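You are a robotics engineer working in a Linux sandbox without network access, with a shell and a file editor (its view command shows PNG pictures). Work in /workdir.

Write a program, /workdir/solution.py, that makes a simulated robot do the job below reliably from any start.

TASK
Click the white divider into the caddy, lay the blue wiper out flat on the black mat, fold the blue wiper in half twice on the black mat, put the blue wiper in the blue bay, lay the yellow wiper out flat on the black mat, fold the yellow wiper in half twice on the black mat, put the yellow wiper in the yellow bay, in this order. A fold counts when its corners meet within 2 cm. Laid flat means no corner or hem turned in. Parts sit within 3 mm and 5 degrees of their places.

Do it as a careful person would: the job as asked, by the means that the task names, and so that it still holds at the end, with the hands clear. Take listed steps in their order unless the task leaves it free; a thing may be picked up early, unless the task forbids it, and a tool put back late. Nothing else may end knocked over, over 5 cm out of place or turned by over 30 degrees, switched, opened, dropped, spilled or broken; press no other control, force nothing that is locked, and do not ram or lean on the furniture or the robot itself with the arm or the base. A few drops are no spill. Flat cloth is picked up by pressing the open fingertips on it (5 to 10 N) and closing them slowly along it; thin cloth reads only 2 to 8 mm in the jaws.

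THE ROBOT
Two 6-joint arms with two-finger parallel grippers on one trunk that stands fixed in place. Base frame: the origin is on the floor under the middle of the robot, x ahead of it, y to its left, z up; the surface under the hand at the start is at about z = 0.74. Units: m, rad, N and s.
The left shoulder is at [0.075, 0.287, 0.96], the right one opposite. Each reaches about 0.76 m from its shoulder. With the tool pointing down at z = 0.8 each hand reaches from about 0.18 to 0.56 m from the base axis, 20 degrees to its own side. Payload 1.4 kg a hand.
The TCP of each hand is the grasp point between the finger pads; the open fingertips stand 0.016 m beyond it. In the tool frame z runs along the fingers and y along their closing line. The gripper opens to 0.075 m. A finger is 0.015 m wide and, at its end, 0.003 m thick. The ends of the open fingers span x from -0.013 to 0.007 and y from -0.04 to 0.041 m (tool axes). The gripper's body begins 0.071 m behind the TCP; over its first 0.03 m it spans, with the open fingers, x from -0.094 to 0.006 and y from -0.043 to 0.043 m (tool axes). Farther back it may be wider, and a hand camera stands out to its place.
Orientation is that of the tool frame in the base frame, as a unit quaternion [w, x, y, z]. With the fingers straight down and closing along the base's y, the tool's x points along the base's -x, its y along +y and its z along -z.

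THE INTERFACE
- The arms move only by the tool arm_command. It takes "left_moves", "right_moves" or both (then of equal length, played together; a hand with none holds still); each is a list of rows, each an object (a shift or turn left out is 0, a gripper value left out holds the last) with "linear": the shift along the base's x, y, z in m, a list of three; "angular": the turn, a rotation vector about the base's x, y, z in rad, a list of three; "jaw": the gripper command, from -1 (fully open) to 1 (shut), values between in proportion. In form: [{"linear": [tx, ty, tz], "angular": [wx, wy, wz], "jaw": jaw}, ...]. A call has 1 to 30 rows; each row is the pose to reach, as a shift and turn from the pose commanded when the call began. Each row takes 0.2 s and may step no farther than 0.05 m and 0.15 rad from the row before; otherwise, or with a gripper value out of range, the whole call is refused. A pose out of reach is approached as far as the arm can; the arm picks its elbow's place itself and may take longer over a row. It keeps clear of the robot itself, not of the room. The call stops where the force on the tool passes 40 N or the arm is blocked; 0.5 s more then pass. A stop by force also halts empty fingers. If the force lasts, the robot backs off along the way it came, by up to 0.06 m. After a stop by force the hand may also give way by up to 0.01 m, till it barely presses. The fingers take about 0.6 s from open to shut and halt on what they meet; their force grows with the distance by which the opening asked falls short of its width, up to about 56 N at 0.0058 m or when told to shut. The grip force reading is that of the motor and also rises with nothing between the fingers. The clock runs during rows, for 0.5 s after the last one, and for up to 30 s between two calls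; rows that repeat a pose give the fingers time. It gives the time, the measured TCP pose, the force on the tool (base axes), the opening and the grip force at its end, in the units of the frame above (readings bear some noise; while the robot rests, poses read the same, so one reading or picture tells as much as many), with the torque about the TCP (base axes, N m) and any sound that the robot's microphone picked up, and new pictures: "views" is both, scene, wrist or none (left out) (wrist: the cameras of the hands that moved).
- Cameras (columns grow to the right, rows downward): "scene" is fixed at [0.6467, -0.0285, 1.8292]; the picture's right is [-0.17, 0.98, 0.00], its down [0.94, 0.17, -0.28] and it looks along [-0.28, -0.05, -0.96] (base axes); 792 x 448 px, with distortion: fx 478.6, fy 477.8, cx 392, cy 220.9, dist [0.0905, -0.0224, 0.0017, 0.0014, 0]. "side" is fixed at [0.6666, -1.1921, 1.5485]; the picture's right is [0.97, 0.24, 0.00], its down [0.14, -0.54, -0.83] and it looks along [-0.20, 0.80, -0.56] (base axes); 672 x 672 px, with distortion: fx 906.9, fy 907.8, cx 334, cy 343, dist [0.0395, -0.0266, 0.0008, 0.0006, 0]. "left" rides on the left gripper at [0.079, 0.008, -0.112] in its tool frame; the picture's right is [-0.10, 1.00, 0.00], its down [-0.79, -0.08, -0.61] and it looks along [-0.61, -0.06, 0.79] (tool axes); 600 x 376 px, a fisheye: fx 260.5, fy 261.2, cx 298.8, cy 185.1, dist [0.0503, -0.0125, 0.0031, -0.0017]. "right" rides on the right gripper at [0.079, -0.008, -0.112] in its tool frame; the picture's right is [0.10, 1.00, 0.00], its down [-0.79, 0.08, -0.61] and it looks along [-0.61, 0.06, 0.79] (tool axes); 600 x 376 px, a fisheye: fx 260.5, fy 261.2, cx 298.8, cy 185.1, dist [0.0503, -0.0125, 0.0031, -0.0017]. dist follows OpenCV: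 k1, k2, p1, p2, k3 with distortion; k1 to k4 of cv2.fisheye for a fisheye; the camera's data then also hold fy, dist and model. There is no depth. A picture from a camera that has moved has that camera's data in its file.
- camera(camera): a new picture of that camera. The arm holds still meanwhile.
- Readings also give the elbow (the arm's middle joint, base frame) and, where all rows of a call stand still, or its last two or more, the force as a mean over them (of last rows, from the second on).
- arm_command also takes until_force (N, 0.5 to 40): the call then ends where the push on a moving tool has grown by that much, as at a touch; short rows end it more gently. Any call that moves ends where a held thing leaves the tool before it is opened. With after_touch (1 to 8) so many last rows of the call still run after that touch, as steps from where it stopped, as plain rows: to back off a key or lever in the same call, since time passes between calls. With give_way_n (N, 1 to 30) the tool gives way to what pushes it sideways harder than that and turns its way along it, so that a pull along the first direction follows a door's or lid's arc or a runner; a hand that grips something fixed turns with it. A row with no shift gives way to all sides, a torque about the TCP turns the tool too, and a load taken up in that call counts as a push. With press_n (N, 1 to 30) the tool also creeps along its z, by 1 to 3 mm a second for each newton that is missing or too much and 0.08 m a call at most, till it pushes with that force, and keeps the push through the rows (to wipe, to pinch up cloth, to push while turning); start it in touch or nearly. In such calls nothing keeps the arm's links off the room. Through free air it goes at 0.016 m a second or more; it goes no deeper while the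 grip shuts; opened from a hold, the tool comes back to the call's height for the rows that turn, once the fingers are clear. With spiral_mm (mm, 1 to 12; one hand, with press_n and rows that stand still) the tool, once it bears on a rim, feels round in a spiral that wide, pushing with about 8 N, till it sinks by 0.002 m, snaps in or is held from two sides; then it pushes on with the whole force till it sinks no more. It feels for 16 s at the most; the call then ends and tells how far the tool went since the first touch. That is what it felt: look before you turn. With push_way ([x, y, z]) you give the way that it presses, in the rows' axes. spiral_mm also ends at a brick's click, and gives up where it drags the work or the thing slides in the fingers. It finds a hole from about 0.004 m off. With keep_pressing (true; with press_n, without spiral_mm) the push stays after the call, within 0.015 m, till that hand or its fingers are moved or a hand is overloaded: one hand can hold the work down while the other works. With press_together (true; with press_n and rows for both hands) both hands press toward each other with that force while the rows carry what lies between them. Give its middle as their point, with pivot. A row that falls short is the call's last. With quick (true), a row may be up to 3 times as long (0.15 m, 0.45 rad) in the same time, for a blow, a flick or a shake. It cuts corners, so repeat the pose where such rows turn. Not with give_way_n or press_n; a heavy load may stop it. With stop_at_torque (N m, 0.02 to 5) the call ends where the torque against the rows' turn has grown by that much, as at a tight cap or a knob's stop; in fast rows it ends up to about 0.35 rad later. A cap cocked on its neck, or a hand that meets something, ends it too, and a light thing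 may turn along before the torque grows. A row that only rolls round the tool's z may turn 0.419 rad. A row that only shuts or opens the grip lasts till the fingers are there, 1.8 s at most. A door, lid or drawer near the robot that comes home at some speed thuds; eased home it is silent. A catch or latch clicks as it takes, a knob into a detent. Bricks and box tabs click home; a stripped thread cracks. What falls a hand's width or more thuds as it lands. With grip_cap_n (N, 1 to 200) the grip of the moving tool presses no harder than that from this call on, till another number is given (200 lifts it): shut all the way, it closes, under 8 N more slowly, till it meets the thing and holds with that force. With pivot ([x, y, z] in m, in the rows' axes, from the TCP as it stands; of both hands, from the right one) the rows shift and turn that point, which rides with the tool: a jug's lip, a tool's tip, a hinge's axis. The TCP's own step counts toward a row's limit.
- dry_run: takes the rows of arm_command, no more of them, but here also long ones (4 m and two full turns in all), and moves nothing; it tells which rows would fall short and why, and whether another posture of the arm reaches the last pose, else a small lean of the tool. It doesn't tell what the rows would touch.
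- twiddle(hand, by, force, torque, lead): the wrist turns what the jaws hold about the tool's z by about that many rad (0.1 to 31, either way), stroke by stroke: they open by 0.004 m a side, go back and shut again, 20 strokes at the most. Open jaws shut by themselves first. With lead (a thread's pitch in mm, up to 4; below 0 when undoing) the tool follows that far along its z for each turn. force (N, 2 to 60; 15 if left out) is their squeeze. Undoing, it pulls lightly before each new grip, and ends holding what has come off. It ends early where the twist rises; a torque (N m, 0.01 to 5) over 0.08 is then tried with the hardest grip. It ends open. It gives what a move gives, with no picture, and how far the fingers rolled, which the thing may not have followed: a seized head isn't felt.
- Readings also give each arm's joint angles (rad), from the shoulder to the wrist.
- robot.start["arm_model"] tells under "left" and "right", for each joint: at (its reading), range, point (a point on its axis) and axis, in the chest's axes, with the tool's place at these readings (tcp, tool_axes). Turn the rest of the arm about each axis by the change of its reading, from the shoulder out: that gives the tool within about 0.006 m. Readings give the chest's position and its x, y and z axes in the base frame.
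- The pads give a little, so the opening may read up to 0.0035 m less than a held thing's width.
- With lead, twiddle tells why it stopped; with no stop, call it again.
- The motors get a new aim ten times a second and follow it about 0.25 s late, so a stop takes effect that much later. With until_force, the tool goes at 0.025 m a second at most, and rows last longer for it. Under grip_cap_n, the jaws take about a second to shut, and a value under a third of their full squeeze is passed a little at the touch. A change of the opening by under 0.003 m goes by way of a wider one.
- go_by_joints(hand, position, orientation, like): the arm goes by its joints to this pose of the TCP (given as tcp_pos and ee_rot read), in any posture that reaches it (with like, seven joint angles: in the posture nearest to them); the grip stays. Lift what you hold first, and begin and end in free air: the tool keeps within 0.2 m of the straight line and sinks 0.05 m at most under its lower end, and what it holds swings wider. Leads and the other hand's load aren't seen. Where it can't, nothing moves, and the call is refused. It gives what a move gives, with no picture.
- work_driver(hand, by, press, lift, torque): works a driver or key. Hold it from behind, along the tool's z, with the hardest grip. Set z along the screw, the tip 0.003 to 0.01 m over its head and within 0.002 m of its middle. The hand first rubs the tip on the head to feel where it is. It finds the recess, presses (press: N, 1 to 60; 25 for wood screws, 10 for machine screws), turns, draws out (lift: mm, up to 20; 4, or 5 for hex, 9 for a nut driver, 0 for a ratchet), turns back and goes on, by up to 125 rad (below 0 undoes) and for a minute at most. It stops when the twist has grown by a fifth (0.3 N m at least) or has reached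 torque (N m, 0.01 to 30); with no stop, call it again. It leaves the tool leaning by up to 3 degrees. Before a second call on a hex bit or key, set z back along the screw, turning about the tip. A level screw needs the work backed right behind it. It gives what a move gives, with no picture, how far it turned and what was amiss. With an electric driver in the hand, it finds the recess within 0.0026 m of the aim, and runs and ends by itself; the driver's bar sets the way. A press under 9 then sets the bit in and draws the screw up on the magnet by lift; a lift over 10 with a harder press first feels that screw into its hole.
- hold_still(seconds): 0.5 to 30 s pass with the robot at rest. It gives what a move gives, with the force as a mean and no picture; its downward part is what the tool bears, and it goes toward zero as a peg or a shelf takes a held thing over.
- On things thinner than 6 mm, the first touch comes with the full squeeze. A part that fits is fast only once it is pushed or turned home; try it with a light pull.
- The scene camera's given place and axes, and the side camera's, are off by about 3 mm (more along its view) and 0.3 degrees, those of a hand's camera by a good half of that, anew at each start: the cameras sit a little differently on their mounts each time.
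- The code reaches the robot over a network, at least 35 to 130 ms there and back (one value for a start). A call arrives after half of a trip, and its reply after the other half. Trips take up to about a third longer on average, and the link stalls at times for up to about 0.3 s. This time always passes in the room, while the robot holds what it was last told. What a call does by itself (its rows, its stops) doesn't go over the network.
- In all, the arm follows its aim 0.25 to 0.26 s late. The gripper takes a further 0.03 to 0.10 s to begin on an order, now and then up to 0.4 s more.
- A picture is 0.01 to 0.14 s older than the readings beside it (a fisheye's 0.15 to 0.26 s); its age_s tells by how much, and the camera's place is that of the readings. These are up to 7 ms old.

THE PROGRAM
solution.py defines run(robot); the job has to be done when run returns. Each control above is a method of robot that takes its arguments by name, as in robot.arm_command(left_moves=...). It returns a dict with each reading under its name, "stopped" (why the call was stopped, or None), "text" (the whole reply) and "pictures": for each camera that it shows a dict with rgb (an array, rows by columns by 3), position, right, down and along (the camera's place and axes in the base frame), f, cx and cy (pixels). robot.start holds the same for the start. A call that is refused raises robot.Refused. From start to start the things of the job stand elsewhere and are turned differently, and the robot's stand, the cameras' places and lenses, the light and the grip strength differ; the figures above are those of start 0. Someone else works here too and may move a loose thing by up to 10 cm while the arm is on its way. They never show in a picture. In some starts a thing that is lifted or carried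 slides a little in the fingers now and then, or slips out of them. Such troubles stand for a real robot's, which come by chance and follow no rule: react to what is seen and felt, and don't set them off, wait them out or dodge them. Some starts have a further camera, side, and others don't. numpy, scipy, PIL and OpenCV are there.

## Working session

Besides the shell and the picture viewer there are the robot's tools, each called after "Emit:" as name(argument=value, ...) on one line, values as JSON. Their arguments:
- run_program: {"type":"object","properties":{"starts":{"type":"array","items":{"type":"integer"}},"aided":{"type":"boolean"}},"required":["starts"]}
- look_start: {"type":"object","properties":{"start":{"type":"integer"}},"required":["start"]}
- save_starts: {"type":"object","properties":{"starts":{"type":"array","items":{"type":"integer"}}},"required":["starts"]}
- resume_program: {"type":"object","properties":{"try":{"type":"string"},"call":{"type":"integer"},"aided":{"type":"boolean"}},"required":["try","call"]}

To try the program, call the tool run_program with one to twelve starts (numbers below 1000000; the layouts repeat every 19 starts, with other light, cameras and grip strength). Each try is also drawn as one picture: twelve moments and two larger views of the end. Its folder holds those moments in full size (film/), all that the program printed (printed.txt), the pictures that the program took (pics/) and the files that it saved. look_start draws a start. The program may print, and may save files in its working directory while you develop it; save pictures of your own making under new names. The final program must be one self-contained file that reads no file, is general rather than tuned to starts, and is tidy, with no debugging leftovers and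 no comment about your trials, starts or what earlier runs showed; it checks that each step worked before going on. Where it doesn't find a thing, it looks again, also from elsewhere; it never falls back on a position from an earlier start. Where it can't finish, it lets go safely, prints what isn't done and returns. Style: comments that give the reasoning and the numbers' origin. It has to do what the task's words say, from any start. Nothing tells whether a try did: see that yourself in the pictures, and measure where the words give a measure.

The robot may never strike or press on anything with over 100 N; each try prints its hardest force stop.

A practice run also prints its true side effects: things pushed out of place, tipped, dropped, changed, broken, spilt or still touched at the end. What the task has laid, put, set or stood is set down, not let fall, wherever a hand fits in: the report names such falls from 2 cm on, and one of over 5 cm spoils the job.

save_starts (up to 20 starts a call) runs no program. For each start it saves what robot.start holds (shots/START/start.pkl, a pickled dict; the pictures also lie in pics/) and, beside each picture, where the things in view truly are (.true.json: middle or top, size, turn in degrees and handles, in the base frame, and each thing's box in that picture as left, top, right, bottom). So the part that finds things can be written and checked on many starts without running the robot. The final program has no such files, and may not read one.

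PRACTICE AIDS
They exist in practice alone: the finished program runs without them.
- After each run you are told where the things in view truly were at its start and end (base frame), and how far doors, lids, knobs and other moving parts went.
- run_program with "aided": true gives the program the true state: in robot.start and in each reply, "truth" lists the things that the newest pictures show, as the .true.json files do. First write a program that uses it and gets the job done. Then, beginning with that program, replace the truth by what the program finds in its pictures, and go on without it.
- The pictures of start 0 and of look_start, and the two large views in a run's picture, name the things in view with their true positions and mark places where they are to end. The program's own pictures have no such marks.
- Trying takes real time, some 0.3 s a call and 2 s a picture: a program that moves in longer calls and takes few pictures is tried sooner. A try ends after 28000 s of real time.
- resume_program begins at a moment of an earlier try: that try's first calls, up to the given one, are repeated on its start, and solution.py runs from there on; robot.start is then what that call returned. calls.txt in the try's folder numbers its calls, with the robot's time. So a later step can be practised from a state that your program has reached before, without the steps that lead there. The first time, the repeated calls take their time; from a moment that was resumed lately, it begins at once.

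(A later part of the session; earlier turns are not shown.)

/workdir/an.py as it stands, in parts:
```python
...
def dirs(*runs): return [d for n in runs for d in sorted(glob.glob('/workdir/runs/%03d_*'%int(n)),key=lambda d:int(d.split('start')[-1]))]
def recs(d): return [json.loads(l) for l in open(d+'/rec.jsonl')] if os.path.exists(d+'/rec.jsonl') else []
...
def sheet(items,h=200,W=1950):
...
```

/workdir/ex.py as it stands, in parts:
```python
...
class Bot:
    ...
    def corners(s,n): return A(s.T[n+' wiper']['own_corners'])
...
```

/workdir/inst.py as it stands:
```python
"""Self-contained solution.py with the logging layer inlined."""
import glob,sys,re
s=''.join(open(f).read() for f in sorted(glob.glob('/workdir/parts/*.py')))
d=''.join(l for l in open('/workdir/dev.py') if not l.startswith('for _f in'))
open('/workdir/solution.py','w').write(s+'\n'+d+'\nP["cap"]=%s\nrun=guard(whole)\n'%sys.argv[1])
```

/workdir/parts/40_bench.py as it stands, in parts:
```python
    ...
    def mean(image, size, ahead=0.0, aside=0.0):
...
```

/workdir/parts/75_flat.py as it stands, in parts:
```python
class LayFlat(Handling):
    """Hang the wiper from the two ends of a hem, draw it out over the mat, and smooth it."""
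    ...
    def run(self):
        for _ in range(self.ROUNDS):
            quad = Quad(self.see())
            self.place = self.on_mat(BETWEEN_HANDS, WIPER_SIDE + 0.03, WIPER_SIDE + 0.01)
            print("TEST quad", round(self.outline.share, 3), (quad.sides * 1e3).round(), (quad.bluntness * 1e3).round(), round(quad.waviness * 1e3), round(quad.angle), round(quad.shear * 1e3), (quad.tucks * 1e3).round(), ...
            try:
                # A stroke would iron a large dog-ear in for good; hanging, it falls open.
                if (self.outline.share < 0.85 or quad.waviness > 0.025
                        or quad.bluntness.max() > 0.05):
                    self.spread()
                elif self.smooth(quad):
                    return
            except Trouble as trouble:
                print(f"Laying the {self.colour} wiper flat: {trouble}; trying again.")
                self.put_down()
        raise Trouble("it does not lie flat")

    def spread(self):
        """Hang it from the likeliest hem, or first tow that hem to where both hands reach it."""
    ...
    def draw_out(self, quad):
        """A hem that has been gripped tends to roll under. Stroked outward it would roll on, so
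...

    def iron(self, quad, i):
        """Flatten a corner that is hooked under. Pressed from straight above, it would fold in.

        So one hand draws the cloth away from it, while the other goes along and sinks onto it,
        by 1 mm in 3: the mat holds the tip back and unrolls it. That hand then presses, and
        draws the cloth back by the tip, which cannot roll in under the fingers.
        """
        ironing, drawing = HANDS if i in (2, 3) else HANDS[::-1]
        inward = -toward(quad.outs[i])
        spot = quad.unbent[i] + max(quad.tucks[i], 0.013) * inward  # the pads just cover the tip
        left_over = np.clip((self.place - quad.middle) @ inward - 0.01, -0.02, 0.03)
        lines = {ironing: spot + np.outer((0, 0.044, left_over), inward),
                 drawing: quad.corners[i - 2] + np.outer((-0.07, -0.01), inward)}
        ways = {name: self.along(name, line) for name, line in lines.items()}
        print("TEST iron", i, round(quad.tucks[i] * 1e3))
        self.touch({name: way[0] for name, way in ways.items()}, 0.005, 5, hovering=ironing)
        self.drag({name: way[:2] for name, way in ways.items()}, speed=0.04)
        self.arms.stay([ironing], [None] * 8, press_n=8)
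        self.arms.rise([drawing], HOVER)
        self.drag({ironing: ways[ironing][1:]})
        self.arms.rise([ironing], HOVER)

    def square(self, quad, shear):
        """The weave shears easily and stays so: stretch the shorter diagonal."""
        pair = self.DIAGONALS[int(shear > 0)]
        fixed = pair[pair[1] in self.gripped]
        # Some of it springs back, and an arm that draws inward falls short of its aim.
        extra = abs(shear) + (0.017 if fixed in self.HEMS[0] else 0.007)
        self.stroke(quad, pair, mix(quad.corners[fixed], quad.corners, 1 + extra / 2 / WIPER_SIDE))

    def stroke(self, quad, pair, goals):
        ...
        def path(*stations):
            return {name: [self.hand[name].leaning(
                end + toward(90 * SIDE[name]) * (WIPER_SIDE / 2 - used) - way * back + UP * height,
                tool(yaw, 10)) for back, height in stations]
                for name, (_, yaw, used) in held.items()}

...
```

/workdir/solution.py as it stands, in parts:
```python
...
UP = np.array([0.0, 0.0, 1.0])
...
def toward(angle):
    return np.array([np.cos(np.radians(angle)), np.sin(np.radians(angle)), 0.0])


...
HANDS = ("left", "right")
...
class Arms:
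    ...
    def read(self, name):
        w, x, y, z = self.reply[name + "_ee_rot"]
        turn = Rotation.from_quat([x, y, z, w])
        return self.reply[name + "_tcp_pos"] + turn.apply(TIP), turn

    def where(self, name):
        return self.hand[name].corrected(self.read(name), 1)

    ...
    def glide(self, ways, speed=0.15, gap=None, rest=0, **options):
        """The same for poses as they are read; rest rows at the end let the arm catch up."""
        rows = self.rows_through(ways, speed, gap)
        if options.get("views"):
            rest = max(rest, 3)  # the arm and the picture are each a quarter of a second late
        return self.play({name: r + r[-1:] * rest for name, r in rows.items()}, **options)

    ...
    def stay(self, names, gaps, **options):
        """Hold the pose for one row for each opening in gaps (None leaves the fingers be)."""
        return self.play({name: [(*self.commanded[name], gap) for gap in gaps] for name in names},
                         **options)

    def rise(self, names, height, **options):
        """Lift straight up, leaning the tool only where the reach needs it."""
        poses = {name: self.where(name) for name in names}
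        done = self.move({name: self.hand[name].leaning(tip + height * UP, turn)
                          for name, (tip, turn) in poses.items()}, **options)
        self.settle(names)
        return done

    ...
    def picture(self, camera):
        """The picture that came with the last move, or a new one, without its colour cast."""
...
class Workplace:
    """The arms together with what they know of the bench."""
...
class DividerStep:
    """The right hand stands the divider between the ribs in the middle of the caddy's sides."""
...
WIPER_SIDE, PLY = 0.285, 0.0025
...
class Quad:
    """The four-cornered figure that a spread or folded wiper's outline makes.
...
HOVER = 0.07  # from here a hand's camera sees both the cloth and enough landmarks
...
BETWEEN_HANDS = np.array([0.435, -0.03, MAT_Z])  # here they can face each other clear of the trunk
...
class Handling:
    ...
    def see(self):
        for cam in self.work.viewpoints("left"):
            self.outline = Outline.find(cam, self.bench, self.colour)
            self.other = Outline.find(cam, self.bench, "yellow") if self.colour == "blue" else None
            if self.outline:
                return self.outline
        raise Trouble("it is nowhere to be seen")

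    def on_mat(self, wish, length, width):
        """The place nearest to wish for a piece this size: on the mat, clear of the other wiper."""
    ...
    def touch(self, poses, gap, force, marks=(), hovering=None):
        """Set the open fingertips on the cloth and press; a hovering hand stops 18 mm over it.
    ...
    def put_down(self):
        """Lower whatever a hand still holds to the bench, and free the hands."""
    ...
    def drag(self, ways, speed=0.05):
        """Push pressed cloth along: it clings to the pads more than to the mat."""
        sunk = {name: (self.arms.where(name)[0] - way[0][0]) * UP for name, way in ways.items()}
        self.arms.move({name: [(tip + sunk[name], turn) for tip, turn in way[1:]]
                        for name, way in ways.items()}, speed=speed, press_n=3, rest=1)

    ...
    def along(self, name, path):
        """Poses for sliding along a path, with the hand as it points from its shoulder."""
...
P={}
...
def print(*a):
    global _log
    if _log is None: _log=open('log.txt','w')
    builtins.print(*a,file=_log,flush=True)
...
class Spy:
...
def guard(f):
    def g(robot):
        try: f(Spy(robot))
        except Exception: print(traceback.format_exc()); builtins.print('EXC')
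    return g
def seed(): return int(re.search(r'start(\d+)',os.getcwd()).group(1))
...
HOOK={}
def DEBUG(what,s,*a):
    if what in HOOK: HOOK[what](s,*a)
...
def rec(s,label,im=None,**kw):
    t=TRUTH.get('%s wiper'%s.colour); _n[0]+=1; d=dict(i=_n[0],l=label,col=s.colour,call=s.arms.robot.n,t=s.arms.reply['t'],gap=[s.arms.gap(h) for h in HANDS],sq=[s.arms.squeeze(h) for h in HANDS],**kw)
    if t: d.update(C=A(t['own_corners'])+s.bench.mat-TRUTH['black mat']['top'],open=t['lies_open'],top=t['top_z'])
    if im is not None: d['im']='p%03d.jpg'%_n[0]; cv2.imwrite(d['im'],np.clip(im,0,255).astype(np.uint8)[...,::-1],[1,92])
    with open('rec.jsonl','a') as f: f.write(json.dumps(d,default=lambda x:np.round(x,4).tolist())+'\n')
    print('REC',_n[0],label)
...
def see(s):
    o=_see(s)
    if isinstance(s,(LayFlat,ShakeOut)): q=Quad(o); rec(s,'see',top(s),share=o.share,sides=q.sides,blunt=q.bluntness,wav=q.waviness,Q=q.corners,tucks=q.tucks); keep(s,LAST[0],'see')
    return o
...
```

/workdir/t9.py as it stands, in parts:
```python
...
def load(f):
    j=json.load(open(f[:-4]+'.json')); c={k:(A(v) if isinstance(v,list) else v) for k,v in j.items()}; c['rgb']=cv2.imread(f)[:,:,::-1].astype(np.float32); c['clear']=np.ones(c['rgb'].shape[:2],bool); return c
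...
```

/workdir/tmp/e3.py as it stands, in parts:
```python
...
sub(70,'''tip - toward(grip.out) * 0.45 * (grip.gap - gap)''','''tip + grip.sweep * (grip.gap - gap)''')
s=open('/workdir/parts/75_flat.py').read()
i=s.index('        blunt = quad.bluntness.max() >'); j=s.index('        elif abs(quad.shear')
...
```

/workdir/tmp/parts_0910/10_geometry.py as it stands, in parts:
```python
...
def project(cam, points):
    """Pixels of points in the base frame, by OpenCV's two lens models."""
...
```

View /workdir/tmp/a.png

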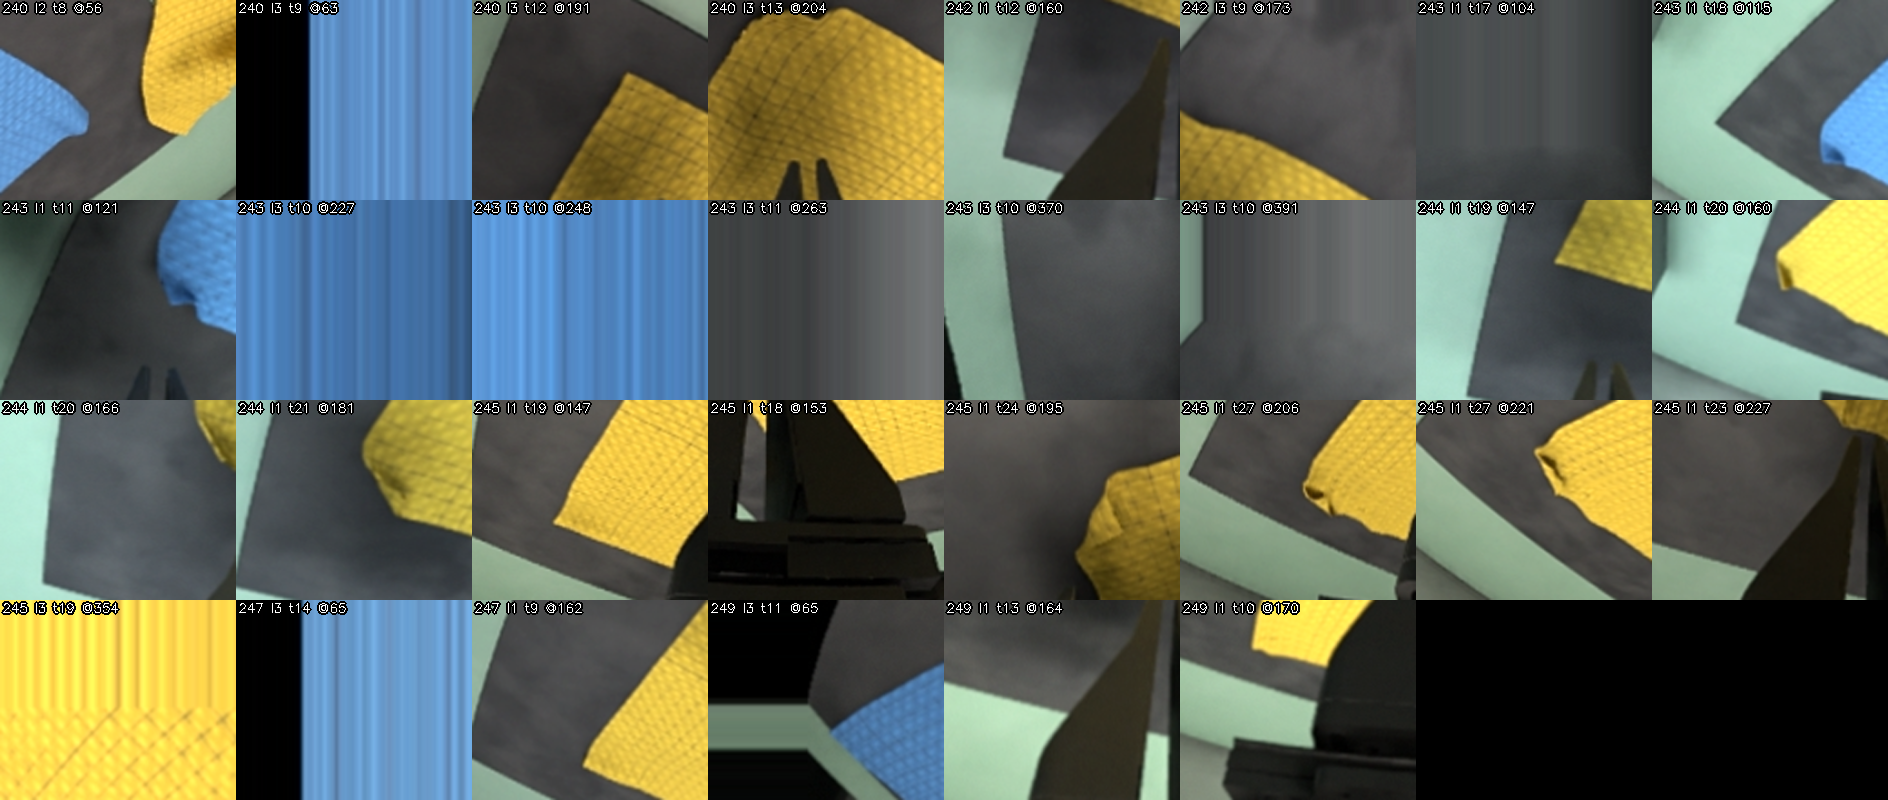

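```bash
cd /workdir; tail -3 runs/294_start249/calls.txt; ls runs/294_start249/pics | tail -2; grep -c '^#' runs/294_start249/log.txt; grep '^#' runs/294_start249/log.txt | tail -1 | cut -c1-80; awk '{print $4}' runs/294_start249/calls.txt | sort | uniq -c; cat runs/294_start249/pics/213_left.json; sed -n 1,400p parts/30_arms.py | sed -n 130,348p
```

```text
223 674.8 s arm_command
224 676.6 s arm_command
225 680.5 s arm_command
253_scene.json
253_scene.png
210
#225 overview/park/travel/glide t680(+3.9) | r [0.1206, -0.5607, 0.9401] F[0.33,
    210 arm_command
     15 camera
{"position": [0.4469, 0.1867, 0.9269], "right": [0.9972, -0.0748, 0.0054], "down": [-0.0528, -0.6497, 0.7584], "along": [-0.0532, -0.7566, -0.6518], "f": 260.5, "cx": 298.8, "cy": 185.1, "fy": 261.2, "dist": [0.0503, -0.0125, 0.0031, -0.0017], "model": "fisheye", "age_s": 0.218}        still = np.exp(-0.5 * np.sum((here[1] - self.sightings[-1][0][1]) ** 2) / 0.6 ** 2)
        return error + still * self.PLAY_SPREAD @ self.weights[-1]

    def learn(self, tip, turn, error, spread):
        self.sightings = self.sightings[-19:] + [(self._features(tip, turn), error, spread)]
        matrix = np.block([[self._kinship(a[0], b[0]) + (a is b) * (a[2] + self.PLAY_SPREAD)
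                            for b in self.sightings] for a in self.sightings])
        errors = np.concatenate([s[1] for s in self.sightings])
        self.weights = np.linalg.solve(matrix, errors).reshape(-1, 6)

    def corrected(self, pose, sign):
        """From a read pose to the true one (sign 1), or back (sign -1)."""
        error = sign * self.error(*pose)
        return pose[0] + error[3:], Rotation.from_rotvec(error[:3]) * pose[1]


class Arms:
    """Moves the hands to true poses and gives pictures with true camera places."""

    def __init__(self, robot):
        self.robot, self.reply = robot, robot.start
        self.hand = {name: Hand(name, robot.start) for name in HANDS}
        self.commanded = {name: self.read(name) for name in HANDS}
        self.landmarks = self.grey_patch = None
        self.tint = {}

    def read(self, name):
        w, x, y, z = self.reply[name + "_ee_rot"]
        turn = Rotation.from_quat([x, y, z, w])
        return self.reply[name + "_tcp_pos"] + turn.apply(TIP), turn

    def where(self, name):
        return self.hand[name].corrected(self.read(name), 1)

    def gap(self, name):
        return self.reply[name + "_finger_gap"]

    def squeeze(self, name):
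        return self.reply[name + "_grasp_force"]

    def heard(self):
        return self.reply["text"].partition("heard:")[2].partition("\n")[0]

    def push(self, name):
        """How hard the hand bears on what is under it."""
        return self.reply.get(name + "_mean force", self.reply[name + "_force"])[2]

    def play(self, rows, views=None, **options):
        """Play each hand's rows of (fingertips, orientation, opening), given as they are read.

        Tells whether all of them were reached.
        """
        if "press_n" in options:
            options["push_way"] = [0, 0, -1]  # along leaning fingers it would skid
        while all(rows.values()):
            call = dict(options)
            for name in rows:
                tip, turn = self.commanded[name]
                moves = call[name + "_moves"] = []
                for to, to_turn, gap in rows[name][:30]:
                    shift = to - to_turn.apply(TIP) - tip + turn.apply(TIP)
                    moves.append({"linear": shift.tolist(),
                                  "angular": (to_turn * turn.inv()).as_rotvec().tolist()})
                    if gap is not None:
                        moves[-1]["jaw"] = float(np.clip(1 - 2 * gap / OPEN, -1, 1))
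                    self.commanded[name] = to, to_turn
                if views and len(rows[name]) <= 30:
                    call["views"] = views
            self.reply = self.robot.arm_command(**call)
            text = self.reply["text"]
            short = bool(self.reply["stopped"]) or "out of reach" in text
            if short or "press_n" in options:
                self.settle(rows)
            # Cloth that only settles in the jaws stops a call too; the caller checks its grip.
            stirred = re.search(r"stopped in row (\d+).*left the tool", text)
            if short and not stirred:
                return False
            rows = {name: r[int(stirred[1]) if stirred else 30:] for name, r in rows.items()}
            if stirred and all(rows.values()):  # the arm was behind its rows when it stopped
                bridge = self.rows_through({name: r[0][:2] for name, r in rows.items()}, 0.2, None)
                rows = {name: bridge[name][:-1] + rows[name] for name in rows}
        return True

    def rows_through(self, ways, speed, gap):
        rows, last = {name: [] for name in ways}, dict(self.commanded)
        gaps = gap if isinstance(gap, dict) else dict.fromkeys(ways, gap)
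        for stage in zip(*map(listed, ways.values())):
            goal = dict(zip(ways, stage))
            shift = {name: goal[name][0] - last[name][0] for name in ways}
            swing = {name: (goal[name][1] * last[name][1].inv()).as_rotvec() for name in ways}
            # A row lasts 0.2 s and may turn 0.15 rad.
            count = max(int(max(norm(shift[name]) / (0.2 * speed), norm(swing[name]) / 0.12))
                        for name in ways) + 1
            for name, share in itertools.product(ways, np.arange(1, count + 1) / count):
                rows[name].append((last[name][0] + share * shift[name],
                                   Rotation.from_rotvec(share * swing[name]) * last[name][1],
                                   gaps[name]))
            last = goal
        return rows

    def move(self, ways, **options):
        """Move hands together through true poses: ways holds a pose or a list for each hand."""
        return self.glide({name: [self.hand[name].corrected(pose, -1) for pose in listed(way)]
                           for name, way in ways.items()}, **options)

    def glide(self, ways, speed=0.15, gap=None, rest=0, **options):
        """The same for poses as they are read; rest rows at the end let the arm catch up."""
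        rows = self.rows_through(ways, speed, gap)
        if options.get("views"):
            rest = max(rest, 3)  # the arm and the picture are each a quarter of a second late
        return self.play({name: r + r[-1:] * rest for name, r in rows.items()}, **options)

    def travel(self, goals, **options):
        """Go to poses in arcs round the shoulders, high enough to pass over everything."""
        ways = {}
        for name, (goal, goal_turn) in goals.items():
            hand, ends = self.hand[name], (self.where(name), (goal, goal_turn))
            floor = TRAVEL_Z if norm((goal - ends[0][0])[:2]) > 0.03 else 0
            ends = np.array([(hand.bearing(tip), norm((tip - hand.base)[:2]), max(tip[2], floor),
                              *tool_angles(turn)) for tip, turn in ends])
            twists = wrap(ends[:, 3] - ends[:, 0])
            ends[:, 3] = ends[:, 0] + np.clip(twists, -MOST_TWIST, MOST_TWIST)
            ways[name] = [hand.leaning(at(hand.base + radius * toward(bearing), z), tool(*turn))
                          for bearing, radius, z, *turn in np.linspace(*ends, 5)]
            ways[name].append((goal, goal_turn))
        done = self.move(ways, speed=0.22, rest=1, **options)
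        self.settle(goals)
        return done

    def untangle(self, name, tip, turn):
        """Let the robot find its own way to a pose, where a straight one has failed."""
        try:
            self.reply = self.robot.go_by_joints(hand=name,
                                                 position=(tip - turn.apply(TIP)).tolist(),
                                                 orientation=np.roll(turn.as_quat(), 1).tolist())
        except self.robot.Refused as refusal:
            print(f"The {name} arm finds no way: {refusal}")
        self.settle([name])

    def stay(self, names, gaps, **options):
        """Hold the pose for one row for each opening in gaps (None leaves the fingers be)."""
        return self.play({name: [(*self.commanded[name], gap) for gap in gaps] for name in names},
                         **options)

    def rise(self, names, height, **options):
        """Lift straight up, leaning the tool only where the reach needs it."""
        poses = {name: self.where(name) for name in names}
        done = self.move({name: self.hand[name].leaning(tip + height * UP, turn)
                          for name, (tip, turn) in poses.items()}, **options)
        self.settle(names)
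        return done

    def settle(self, names):
        """In free air the arm rests where it is told: this sheds what pressing left unknown."""
        self.commanded.update({name: self.read(name) for name in names})

    def picture(self, camera):
        """The picture that came with the last move, or a new one, without its colour cast."""
        cam = self.reply["pictures"].pop(camera, None)
        cam = dict(cam or self.robot.camera(camera=camera)["pictures"][camera])
        cam["clear"] = np.ones(cam["rgb"].shape[:2], bool)
        if camera in HANDS:
            cam["clear"] = clear_of_gripper(cam, *self.read(camera), self.gap(camera))
        if camera not in self.tint and self.grey_patch is not None:
            seen = sample(cam["rgb"] * cam["clear"][..., None], project(cam, self.grey_patch))
            grey = seen[(seen.min(-1) > 25) & (seen.min(-1) > 0.7 * seen.max(-1))]
            if len(grey) > 400:
                self.tint[camera] = np.float32(grey.mean() / grey.mean(0))
        cam["rgb"] = cam["rgb"] * self.tint.get(camera, np.ones(3, np.float32))
        return cam

    def look(self, name, landmarks=None):
        """A picture of the hand's camera at its true place; the hand learns from it."""
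        cam, hand, (tip, turn) = self.picture(name), self.hand[name], self.read(name)
        guess = hand.error(tip, turn)
        edges = (landmarks or self.landmarks)(displaced(cam, guess, tip)["position"])

        def model(x):
            # The table's rim is known to 2 mm only. Taken as exact, the narrow strip between it
            # and the mat would set the scale, and put the hand's height off by a centimetre.
            shifted = edges.copy()
            shifted[:, :3] += x[6] * edges[:, 3:6] * (edges[:, 6:] == TABLE_RIM)
            return displaced(cam, x[:6], tip), shifted

        # Unseen, the hand may be 6 degrees (30 pixels) off; later, a degree or two.
        angle, shift, reaches = 0.06, 0.012, (30, 20, 10, 5, 3, 3)
        if len(hand.sightings) > 1:
            angle, shift, reaches = 0.015, 0.006, (12, 7, 4, 3)
        x, information, fitted = fit_edges(model, edge_layers(cam), np.append(guess, 0),
                                           np.diag([angle] * 3 + [shift] * 3 + [0.002]) ** 2,
                                           reaches)
        if len(fitted) >= 35:
            # Neighbouring edge points err alike, so they count half.
            known = information / 2 + np.diag(np.power([0.1] * 3 + [0.01] * 3 + [0.002], -2))
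            hand.learn(tip, turn, x[:6], np.linalg.inv(known)[:6, :6])
        cam["located"] = len(fitted) >= 100
        error = x[:6] if cam["located"] else hand.error(tip, turn)
        cam["hand"] = tip + error[3:], Rotation.from_rotvec(error[:3]) * turn
        return displaced(cam, error, tip)


def clear_of_gripper(cam, tip, turn, gap):
    """The pixels of a hand's camera that lie inside its image circle and beside the gripper."""
    g = gap / 2
    # Hulls, in tool axes, that just cover a finger and the gripper's body in the picture.
    finger = np.array([(0.004, g - 0.001, 0.018), (0.004, g + 0.005, 0.018),
                       (0.008, g + 0.013, -0.03), (0.012, g + 0.021, -0.068),
                       (0.004, g + 0.02, -0.082), (-0.055, g - 0.002, -0.068),
                       (0.008, g - 0.001, -0.068)])
    body = [(0.008, s * y, z) for s in (1, -1)
            for y, z in ((0.044, -0.071), (0, -0.071), (0.04, -0.095), (0.03, -0.125))]
    clear = np.zeros(cam["rgb"].shape[:2], np.uint8)
    cv2.circle(clear, (round(cam["cx"]), round(cam["cy"])), clear.shape[1] // 2 - 2, 1, -1)
    for solid in (finger, finger * [1, -1, 1], body):
        pixels = project(cam, tip + turn.apply(solid - TIP))
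        cv2.fillConvexPoly(clear, cv2.convexHull(pixels.astype(np.int32)), 0)
    return clear > 0
```

```bash
cd /workdir; cat > tmp/irons.py <<'E'
import sys; sys.path.insert(0,'/workdir')
import an,dev,json,glob,cv2,numpy as np,re,pickle
A=np.array
def cam(f):
    c={k:A(v) if isinstance(v,list) else v for k,v in json.load(open(f[:-3]+'json')).items()}; return c
it=[]
for d in an.dirs(sys.argv[1]):
    s=d.split('start')[-1]
    if sys.argv[2]!='all' and s not in sys.argv[2].split(','): continue
    fs=sorted(glob.glob(d+'/pics/*_scene.png')); G=[cv2.imread(f)[::3,::3,1].astype(float) for f in fs]
    R={r['i']:r for r in an.recs(d)}; last=None
    for l in open(d+'/log.txt'):
        if l.startswith('REC'): last=R[int(l.split()[1])]
        if l.startswith('TEST iron'):
            i=int(l.split()[2]); g=pickle.load(open(glob.glob(d+'/k%03d_*'%last['i'])[0],'rb'))[0]['rgb'][::3,::3,1].astype(float)
            n=int(fs[np.argmax([np.corrcoef(g.ravel(),x.ravel())[0,1] for x in G])].split('/')[-1][:3]); h='left' if i in (2,3) else 'right'
            f=[f for f in sorted(glob.glob(d+'/pics/*_%s.png'%h)) if int(f.split('/')[-1][:3])>n][:1]
            if f:
                c=cam(f[0]); Q=A(last['Q']); x,y=dev.project(c,Q[i]+0.06*(Q.mean(0)-Q[i])); im=cv2.getRectSubPix(cv2.imread(f[0]),(130,110),(float(x),float(y))); it.append((cv2.resize(np.clip(im*1.25,0,255).astype(np.uint8),None,fx=2,fy=2,interpolation=cv2.INTER_CUBIC),'%s I%d t%s #%d'%(s,i,' '.join(l.split()[3:]),last['call'])))
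an.sheet(it,200)
E
python3 tmp/irons.py 294 all; rm -f log.txt
```

```text
(no output)
```

View /workdir/tmp/a.png

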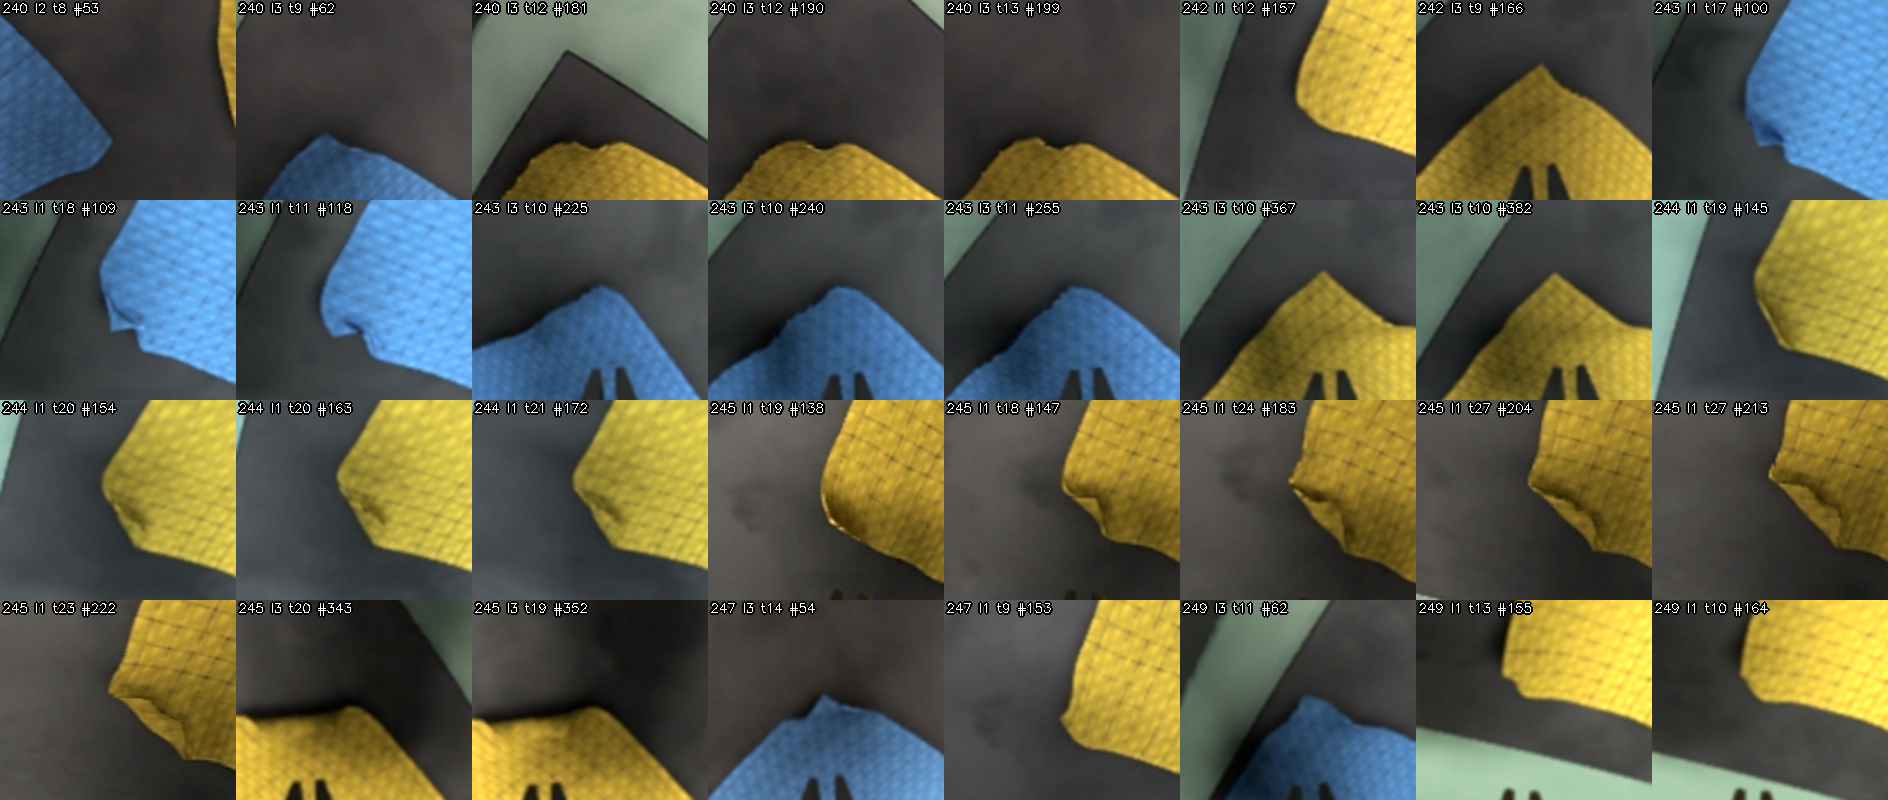

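```bash
cd /workdir; python3 - <<'E'
import an,glob
it=[]
for d,n in (('runs/294_start244',4),('runs/278_start206',4),('runs/294_start245',5)):
    it+=[(d+'/'+r['im'],'%s #%d'%(d[-3:],r['call'])) for r in an.recs(d) if r['l']=='see' and r['col']=='yellow'][:n]+[None]
an.sheet(it,330)
E
for d in 294_start244 278_start206 294_start245; do grep "TEST tow\|TEST hang" runs/$d/log.txt | head -5; echo; done; sed -n 1,128p parts/30_arms.py | grep -n "def \|^[A-Z]"
```

```text
TEST tow left -111 10 [ 0.48 -0.14] 25
TEST hang [(-90, 38), (90, 10)]
TEST tow left -71 10 [ 0.39 -0.14] 86
TEST hang [(-90, 10), (90, 10)]

TEST tow left -66 10 [ 0.51  -0.145] 32
TEST tow left -60 10 [ 0.51  -0.145] 29
TEST hang [(-90, 22), (90, 10)]
TEST tow left -70 10 [ 0.39  -0.145] 86
TEST hang [(-90, 10), (90, 10)]

TEST hang [(-90, 20), (90, 26)]
TEST tow left -38 10 [ 0.38 -0.15] 53
TEST hang [(-90, 10), (90, 10)]
TEST hang [(-90, 10), (90, 10)]
TEST hang [(-90, 10), (90, 10)]

5:HANDS = ("left", "right")
6:SIDE = {"left": 1, "right": -1}
7:TIP = np.array([-0.003, 0.0, 0.016])  # middle of the fingers' ends, from the TCP, in tool axes
8:OPEN = 0.075
9:POINT_DOWN = Rotation.from_matrix(np.diag([-1.0, 1.0, -1.0]))
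11:SHOULDER_OUT, SHOULDER_Z, UPPER_ARM, FOREARM, WRIST_LINK = 0.02, 0.96, 0.264, 0.2522, 0.074
12:WRIST_FROM_TCP = np.array([-0.0442, 0.0, -0.1665])
13:MOST_TWIST = 104  # the wrist rolls by 118 degrees either way; leaning the tool uses up the rest
15:LOW_TILT = 38
16:CLEAR_OF_TRUNK = 0.215  # the least x for the middle of a hand's camera
17:TRAVEL_Z = TABLE_Z + 0.075  # the divider and a crumpled wiper stand up to 66 mm high
20:def tool(yaw, tilt=0.0, roll=0.0):
28:def lean(turn, way, angle):
33:def tool_angles(turn):
39:def hands_apart(poses):
56:    def __init__(self, name, start):
61:    def posture(self, tip, turn):
84:    def bearing(self, point):
87:    def least_tilt(self, tip, yaw, least=0):
101:    def pose(self, tip, yaw, least=0):
105:    def leaning(self, tip, turn):
114:    def _features(self, tip, turn):
119:    def _kinship(self, a, b):
123:    def error(self, tip, turn):
```

View /workdir/tmp/a.png

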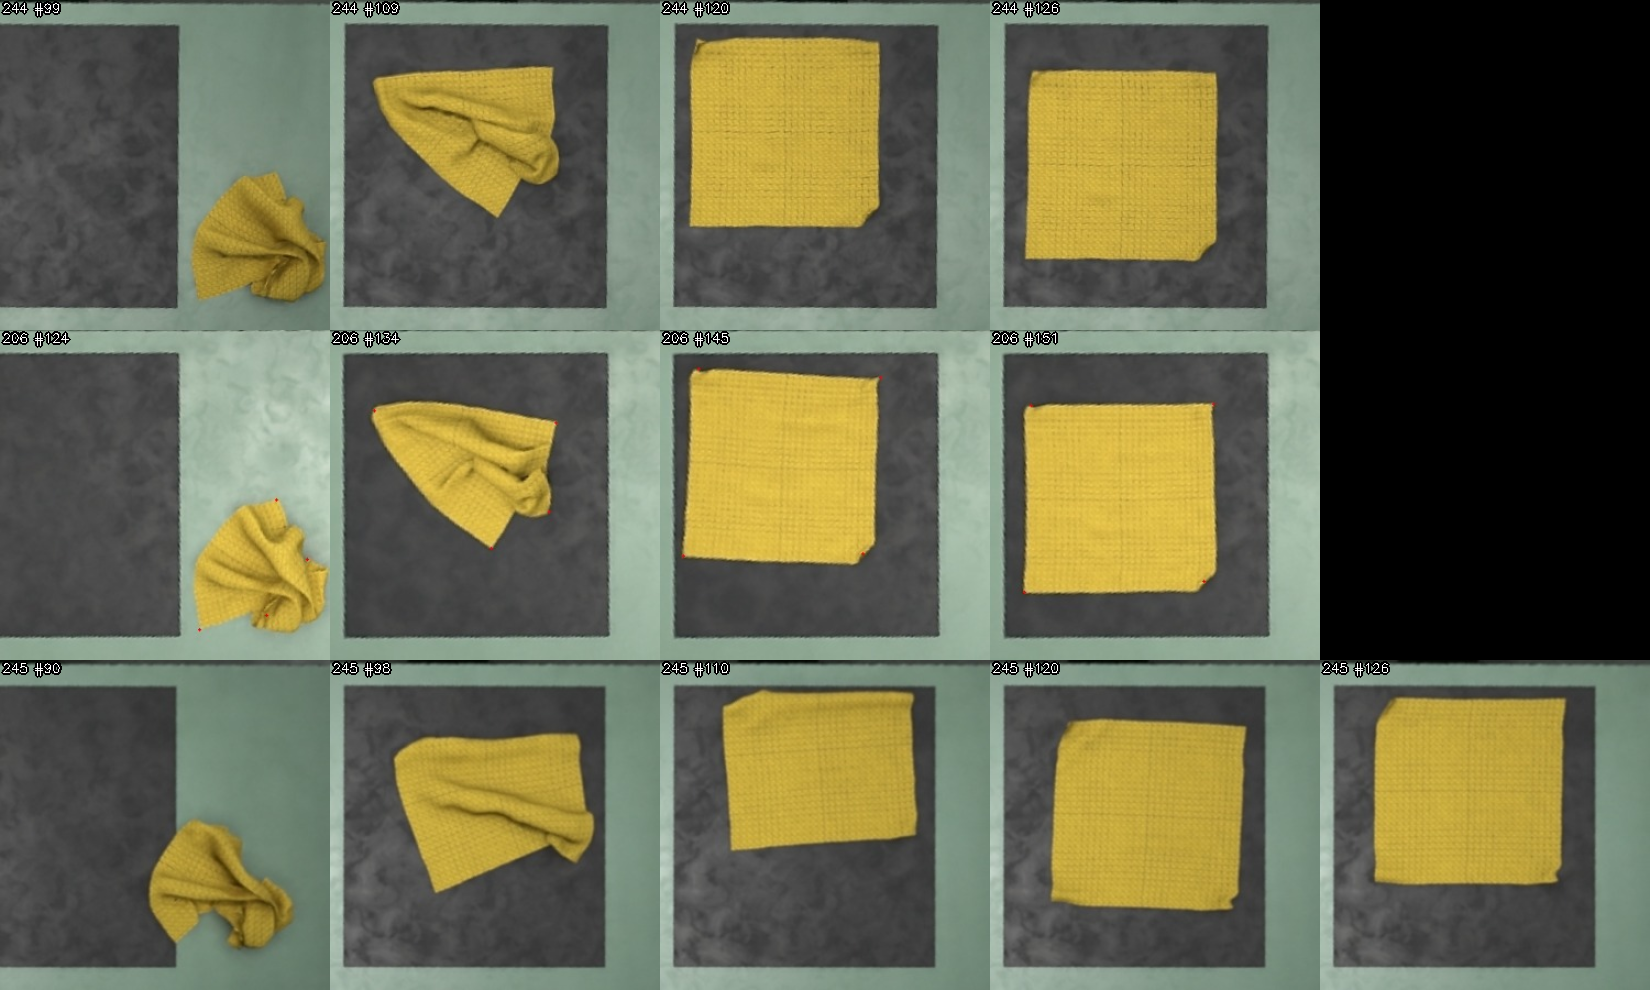

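```bash
cd /workdir; cp -r parts tmp/parts_0940; cd tmp; python3 - <<'E'
from ed import sub
import re
s=open('/workdir/parts/75_flat.py').read()
a=s.index('    def iron(self'); b=s.index('    def square(self')
new='''    def iron(self, quad, i):
        """Flatten a corner that stands up or is hooked under. Pressed from above, it would fold in.

        So one hand holds its fingertips just clear of the cloth behind the bend, and the other
        draws the corner through under them. They press it, and draw the cloth back by its tip.
        """
        ironing, drawing = HANDS if i in (2, 3) else HANDS[::-1]
        arms, out = self.arms, toward(quad.outs[i])
        spot = quad.unbent[i] - (quad.tucks[i] + 0.025) * out
        draw = quad.tucks[i] + P["draw"]
        back = P["sweep"] + draw + np.clip((self.place - quad.middle) @ out, -0.02, 0.01)
        lines = {ironing: spot + np.outer((0, P["sweep"], back), out),
                 drawing: quad.corners[i - 2] + np.outer((0.07, 0.07 - draw), out)}
        ways = {name: self.along(name, line) for name, line in lines.items()}
        print("TEST iron", i, round(quad.tucks[i] * 1e3))
        self.touch({name: way[0] for name, way in ways.items()}, 0.005, 4)
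        DEBUG("iron0", self, ironing)
        tip, turn = arms.commanded[ironing]
        arms.glide({ironing: (tip + 0.004 * UP, turn)})
        self.drag({drawing: ways[drawing]}, speed=0.04)
        DEBUG("iron1", self, ironing)
        arms.glide({ironing: (tip + 0.004 * UP + P["sweep"] * out, turn)}, speed=0.03)
        arms.stay([ironing], [None] * P["rows"], press_n=P["force"])
        DEBUG("iron2", self, ironing)
        arms.rise([drawing], HOVER)
        self.drag({ironing: ways[ironing][1:]})
        arms.rise([ironing], HOVER)
        DEBUG("iron3", self, ironing)

'''
open('/workdir/parts/75_flat.py','w').write(s[:a]+new+s[b:])
E
cd ..; cat > tmp/x295.py <<'E'
for _l in ('iron0','iron1','iron2','iron3'): HOOK[_l]=(lambda l:lambda s,h:rec(s,l,s.arms.picture(h)['rgb'][50:250,190:410]*1.3,tip=s.arms.where(h)[0]))(_l)
def job(robot):
    w=Workplace(robot); DividerStep(w).run()
    col='yellow' if seed()%19==16 else 'blue'; k=seed()//19
    P.update([dict(draw=0.03,sweep=0.006),dict(draw=0.01,sweep=0.022)][k%2 if col=='yellow' else 0]); P.update(rows=8,force=8); print('VARIANT',col,k%2)
    L=LayFlat(w,col); n=0; drawn=False
    for _ in range(7):
        q=Quad(L.see()); L.place=L.on_mat(BETWEEN_HANDS, WIPER_SIDE + 0.03, WIPER_SIDE + 0.01)
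        print("TEST quad", round(L.outline.share, 3), (q.sides * 1e3).round(), (q.bluntness * 1e3).round(), round(q.waviness * 1e3), round(q.angle), round(q.shear * 1e3), (q.tucks * 1e3).round(),0)
        if n==2: return
        try:
            if L.outline.share<0.85 or q.waviness>0.025: L.spread()
            elif not drawn and L.curled: L.draw_out(q); drawn=True
            elif q.tucks.max()<0.0085: return
            else:
                if n==1: P.update([dict(rows=60,force=8),dict(rows=12,force=22)][k//2%2]); print('SECOND',P)
                L.iron(q,q.tucks.argmax()); n+=1
        except Trouble as t: print('Laying',t); L.put_down()
P['cap']=400
run=guard(job)
E
python3 inst.py 400; cat tmp/x295.py >> solution.py; python3 -c "compile(open('solution.py').read(),'s','exec')"; python3 -c "print([16+19*k for k in range(100,106)],[19*100+l for l in (11,0,3,15,17,2)])"
```

```text
[1916, 1935, 1954, 1973, 1992, 2011] [1911, 1900, 1903, 1915, 1917, 1902]
```

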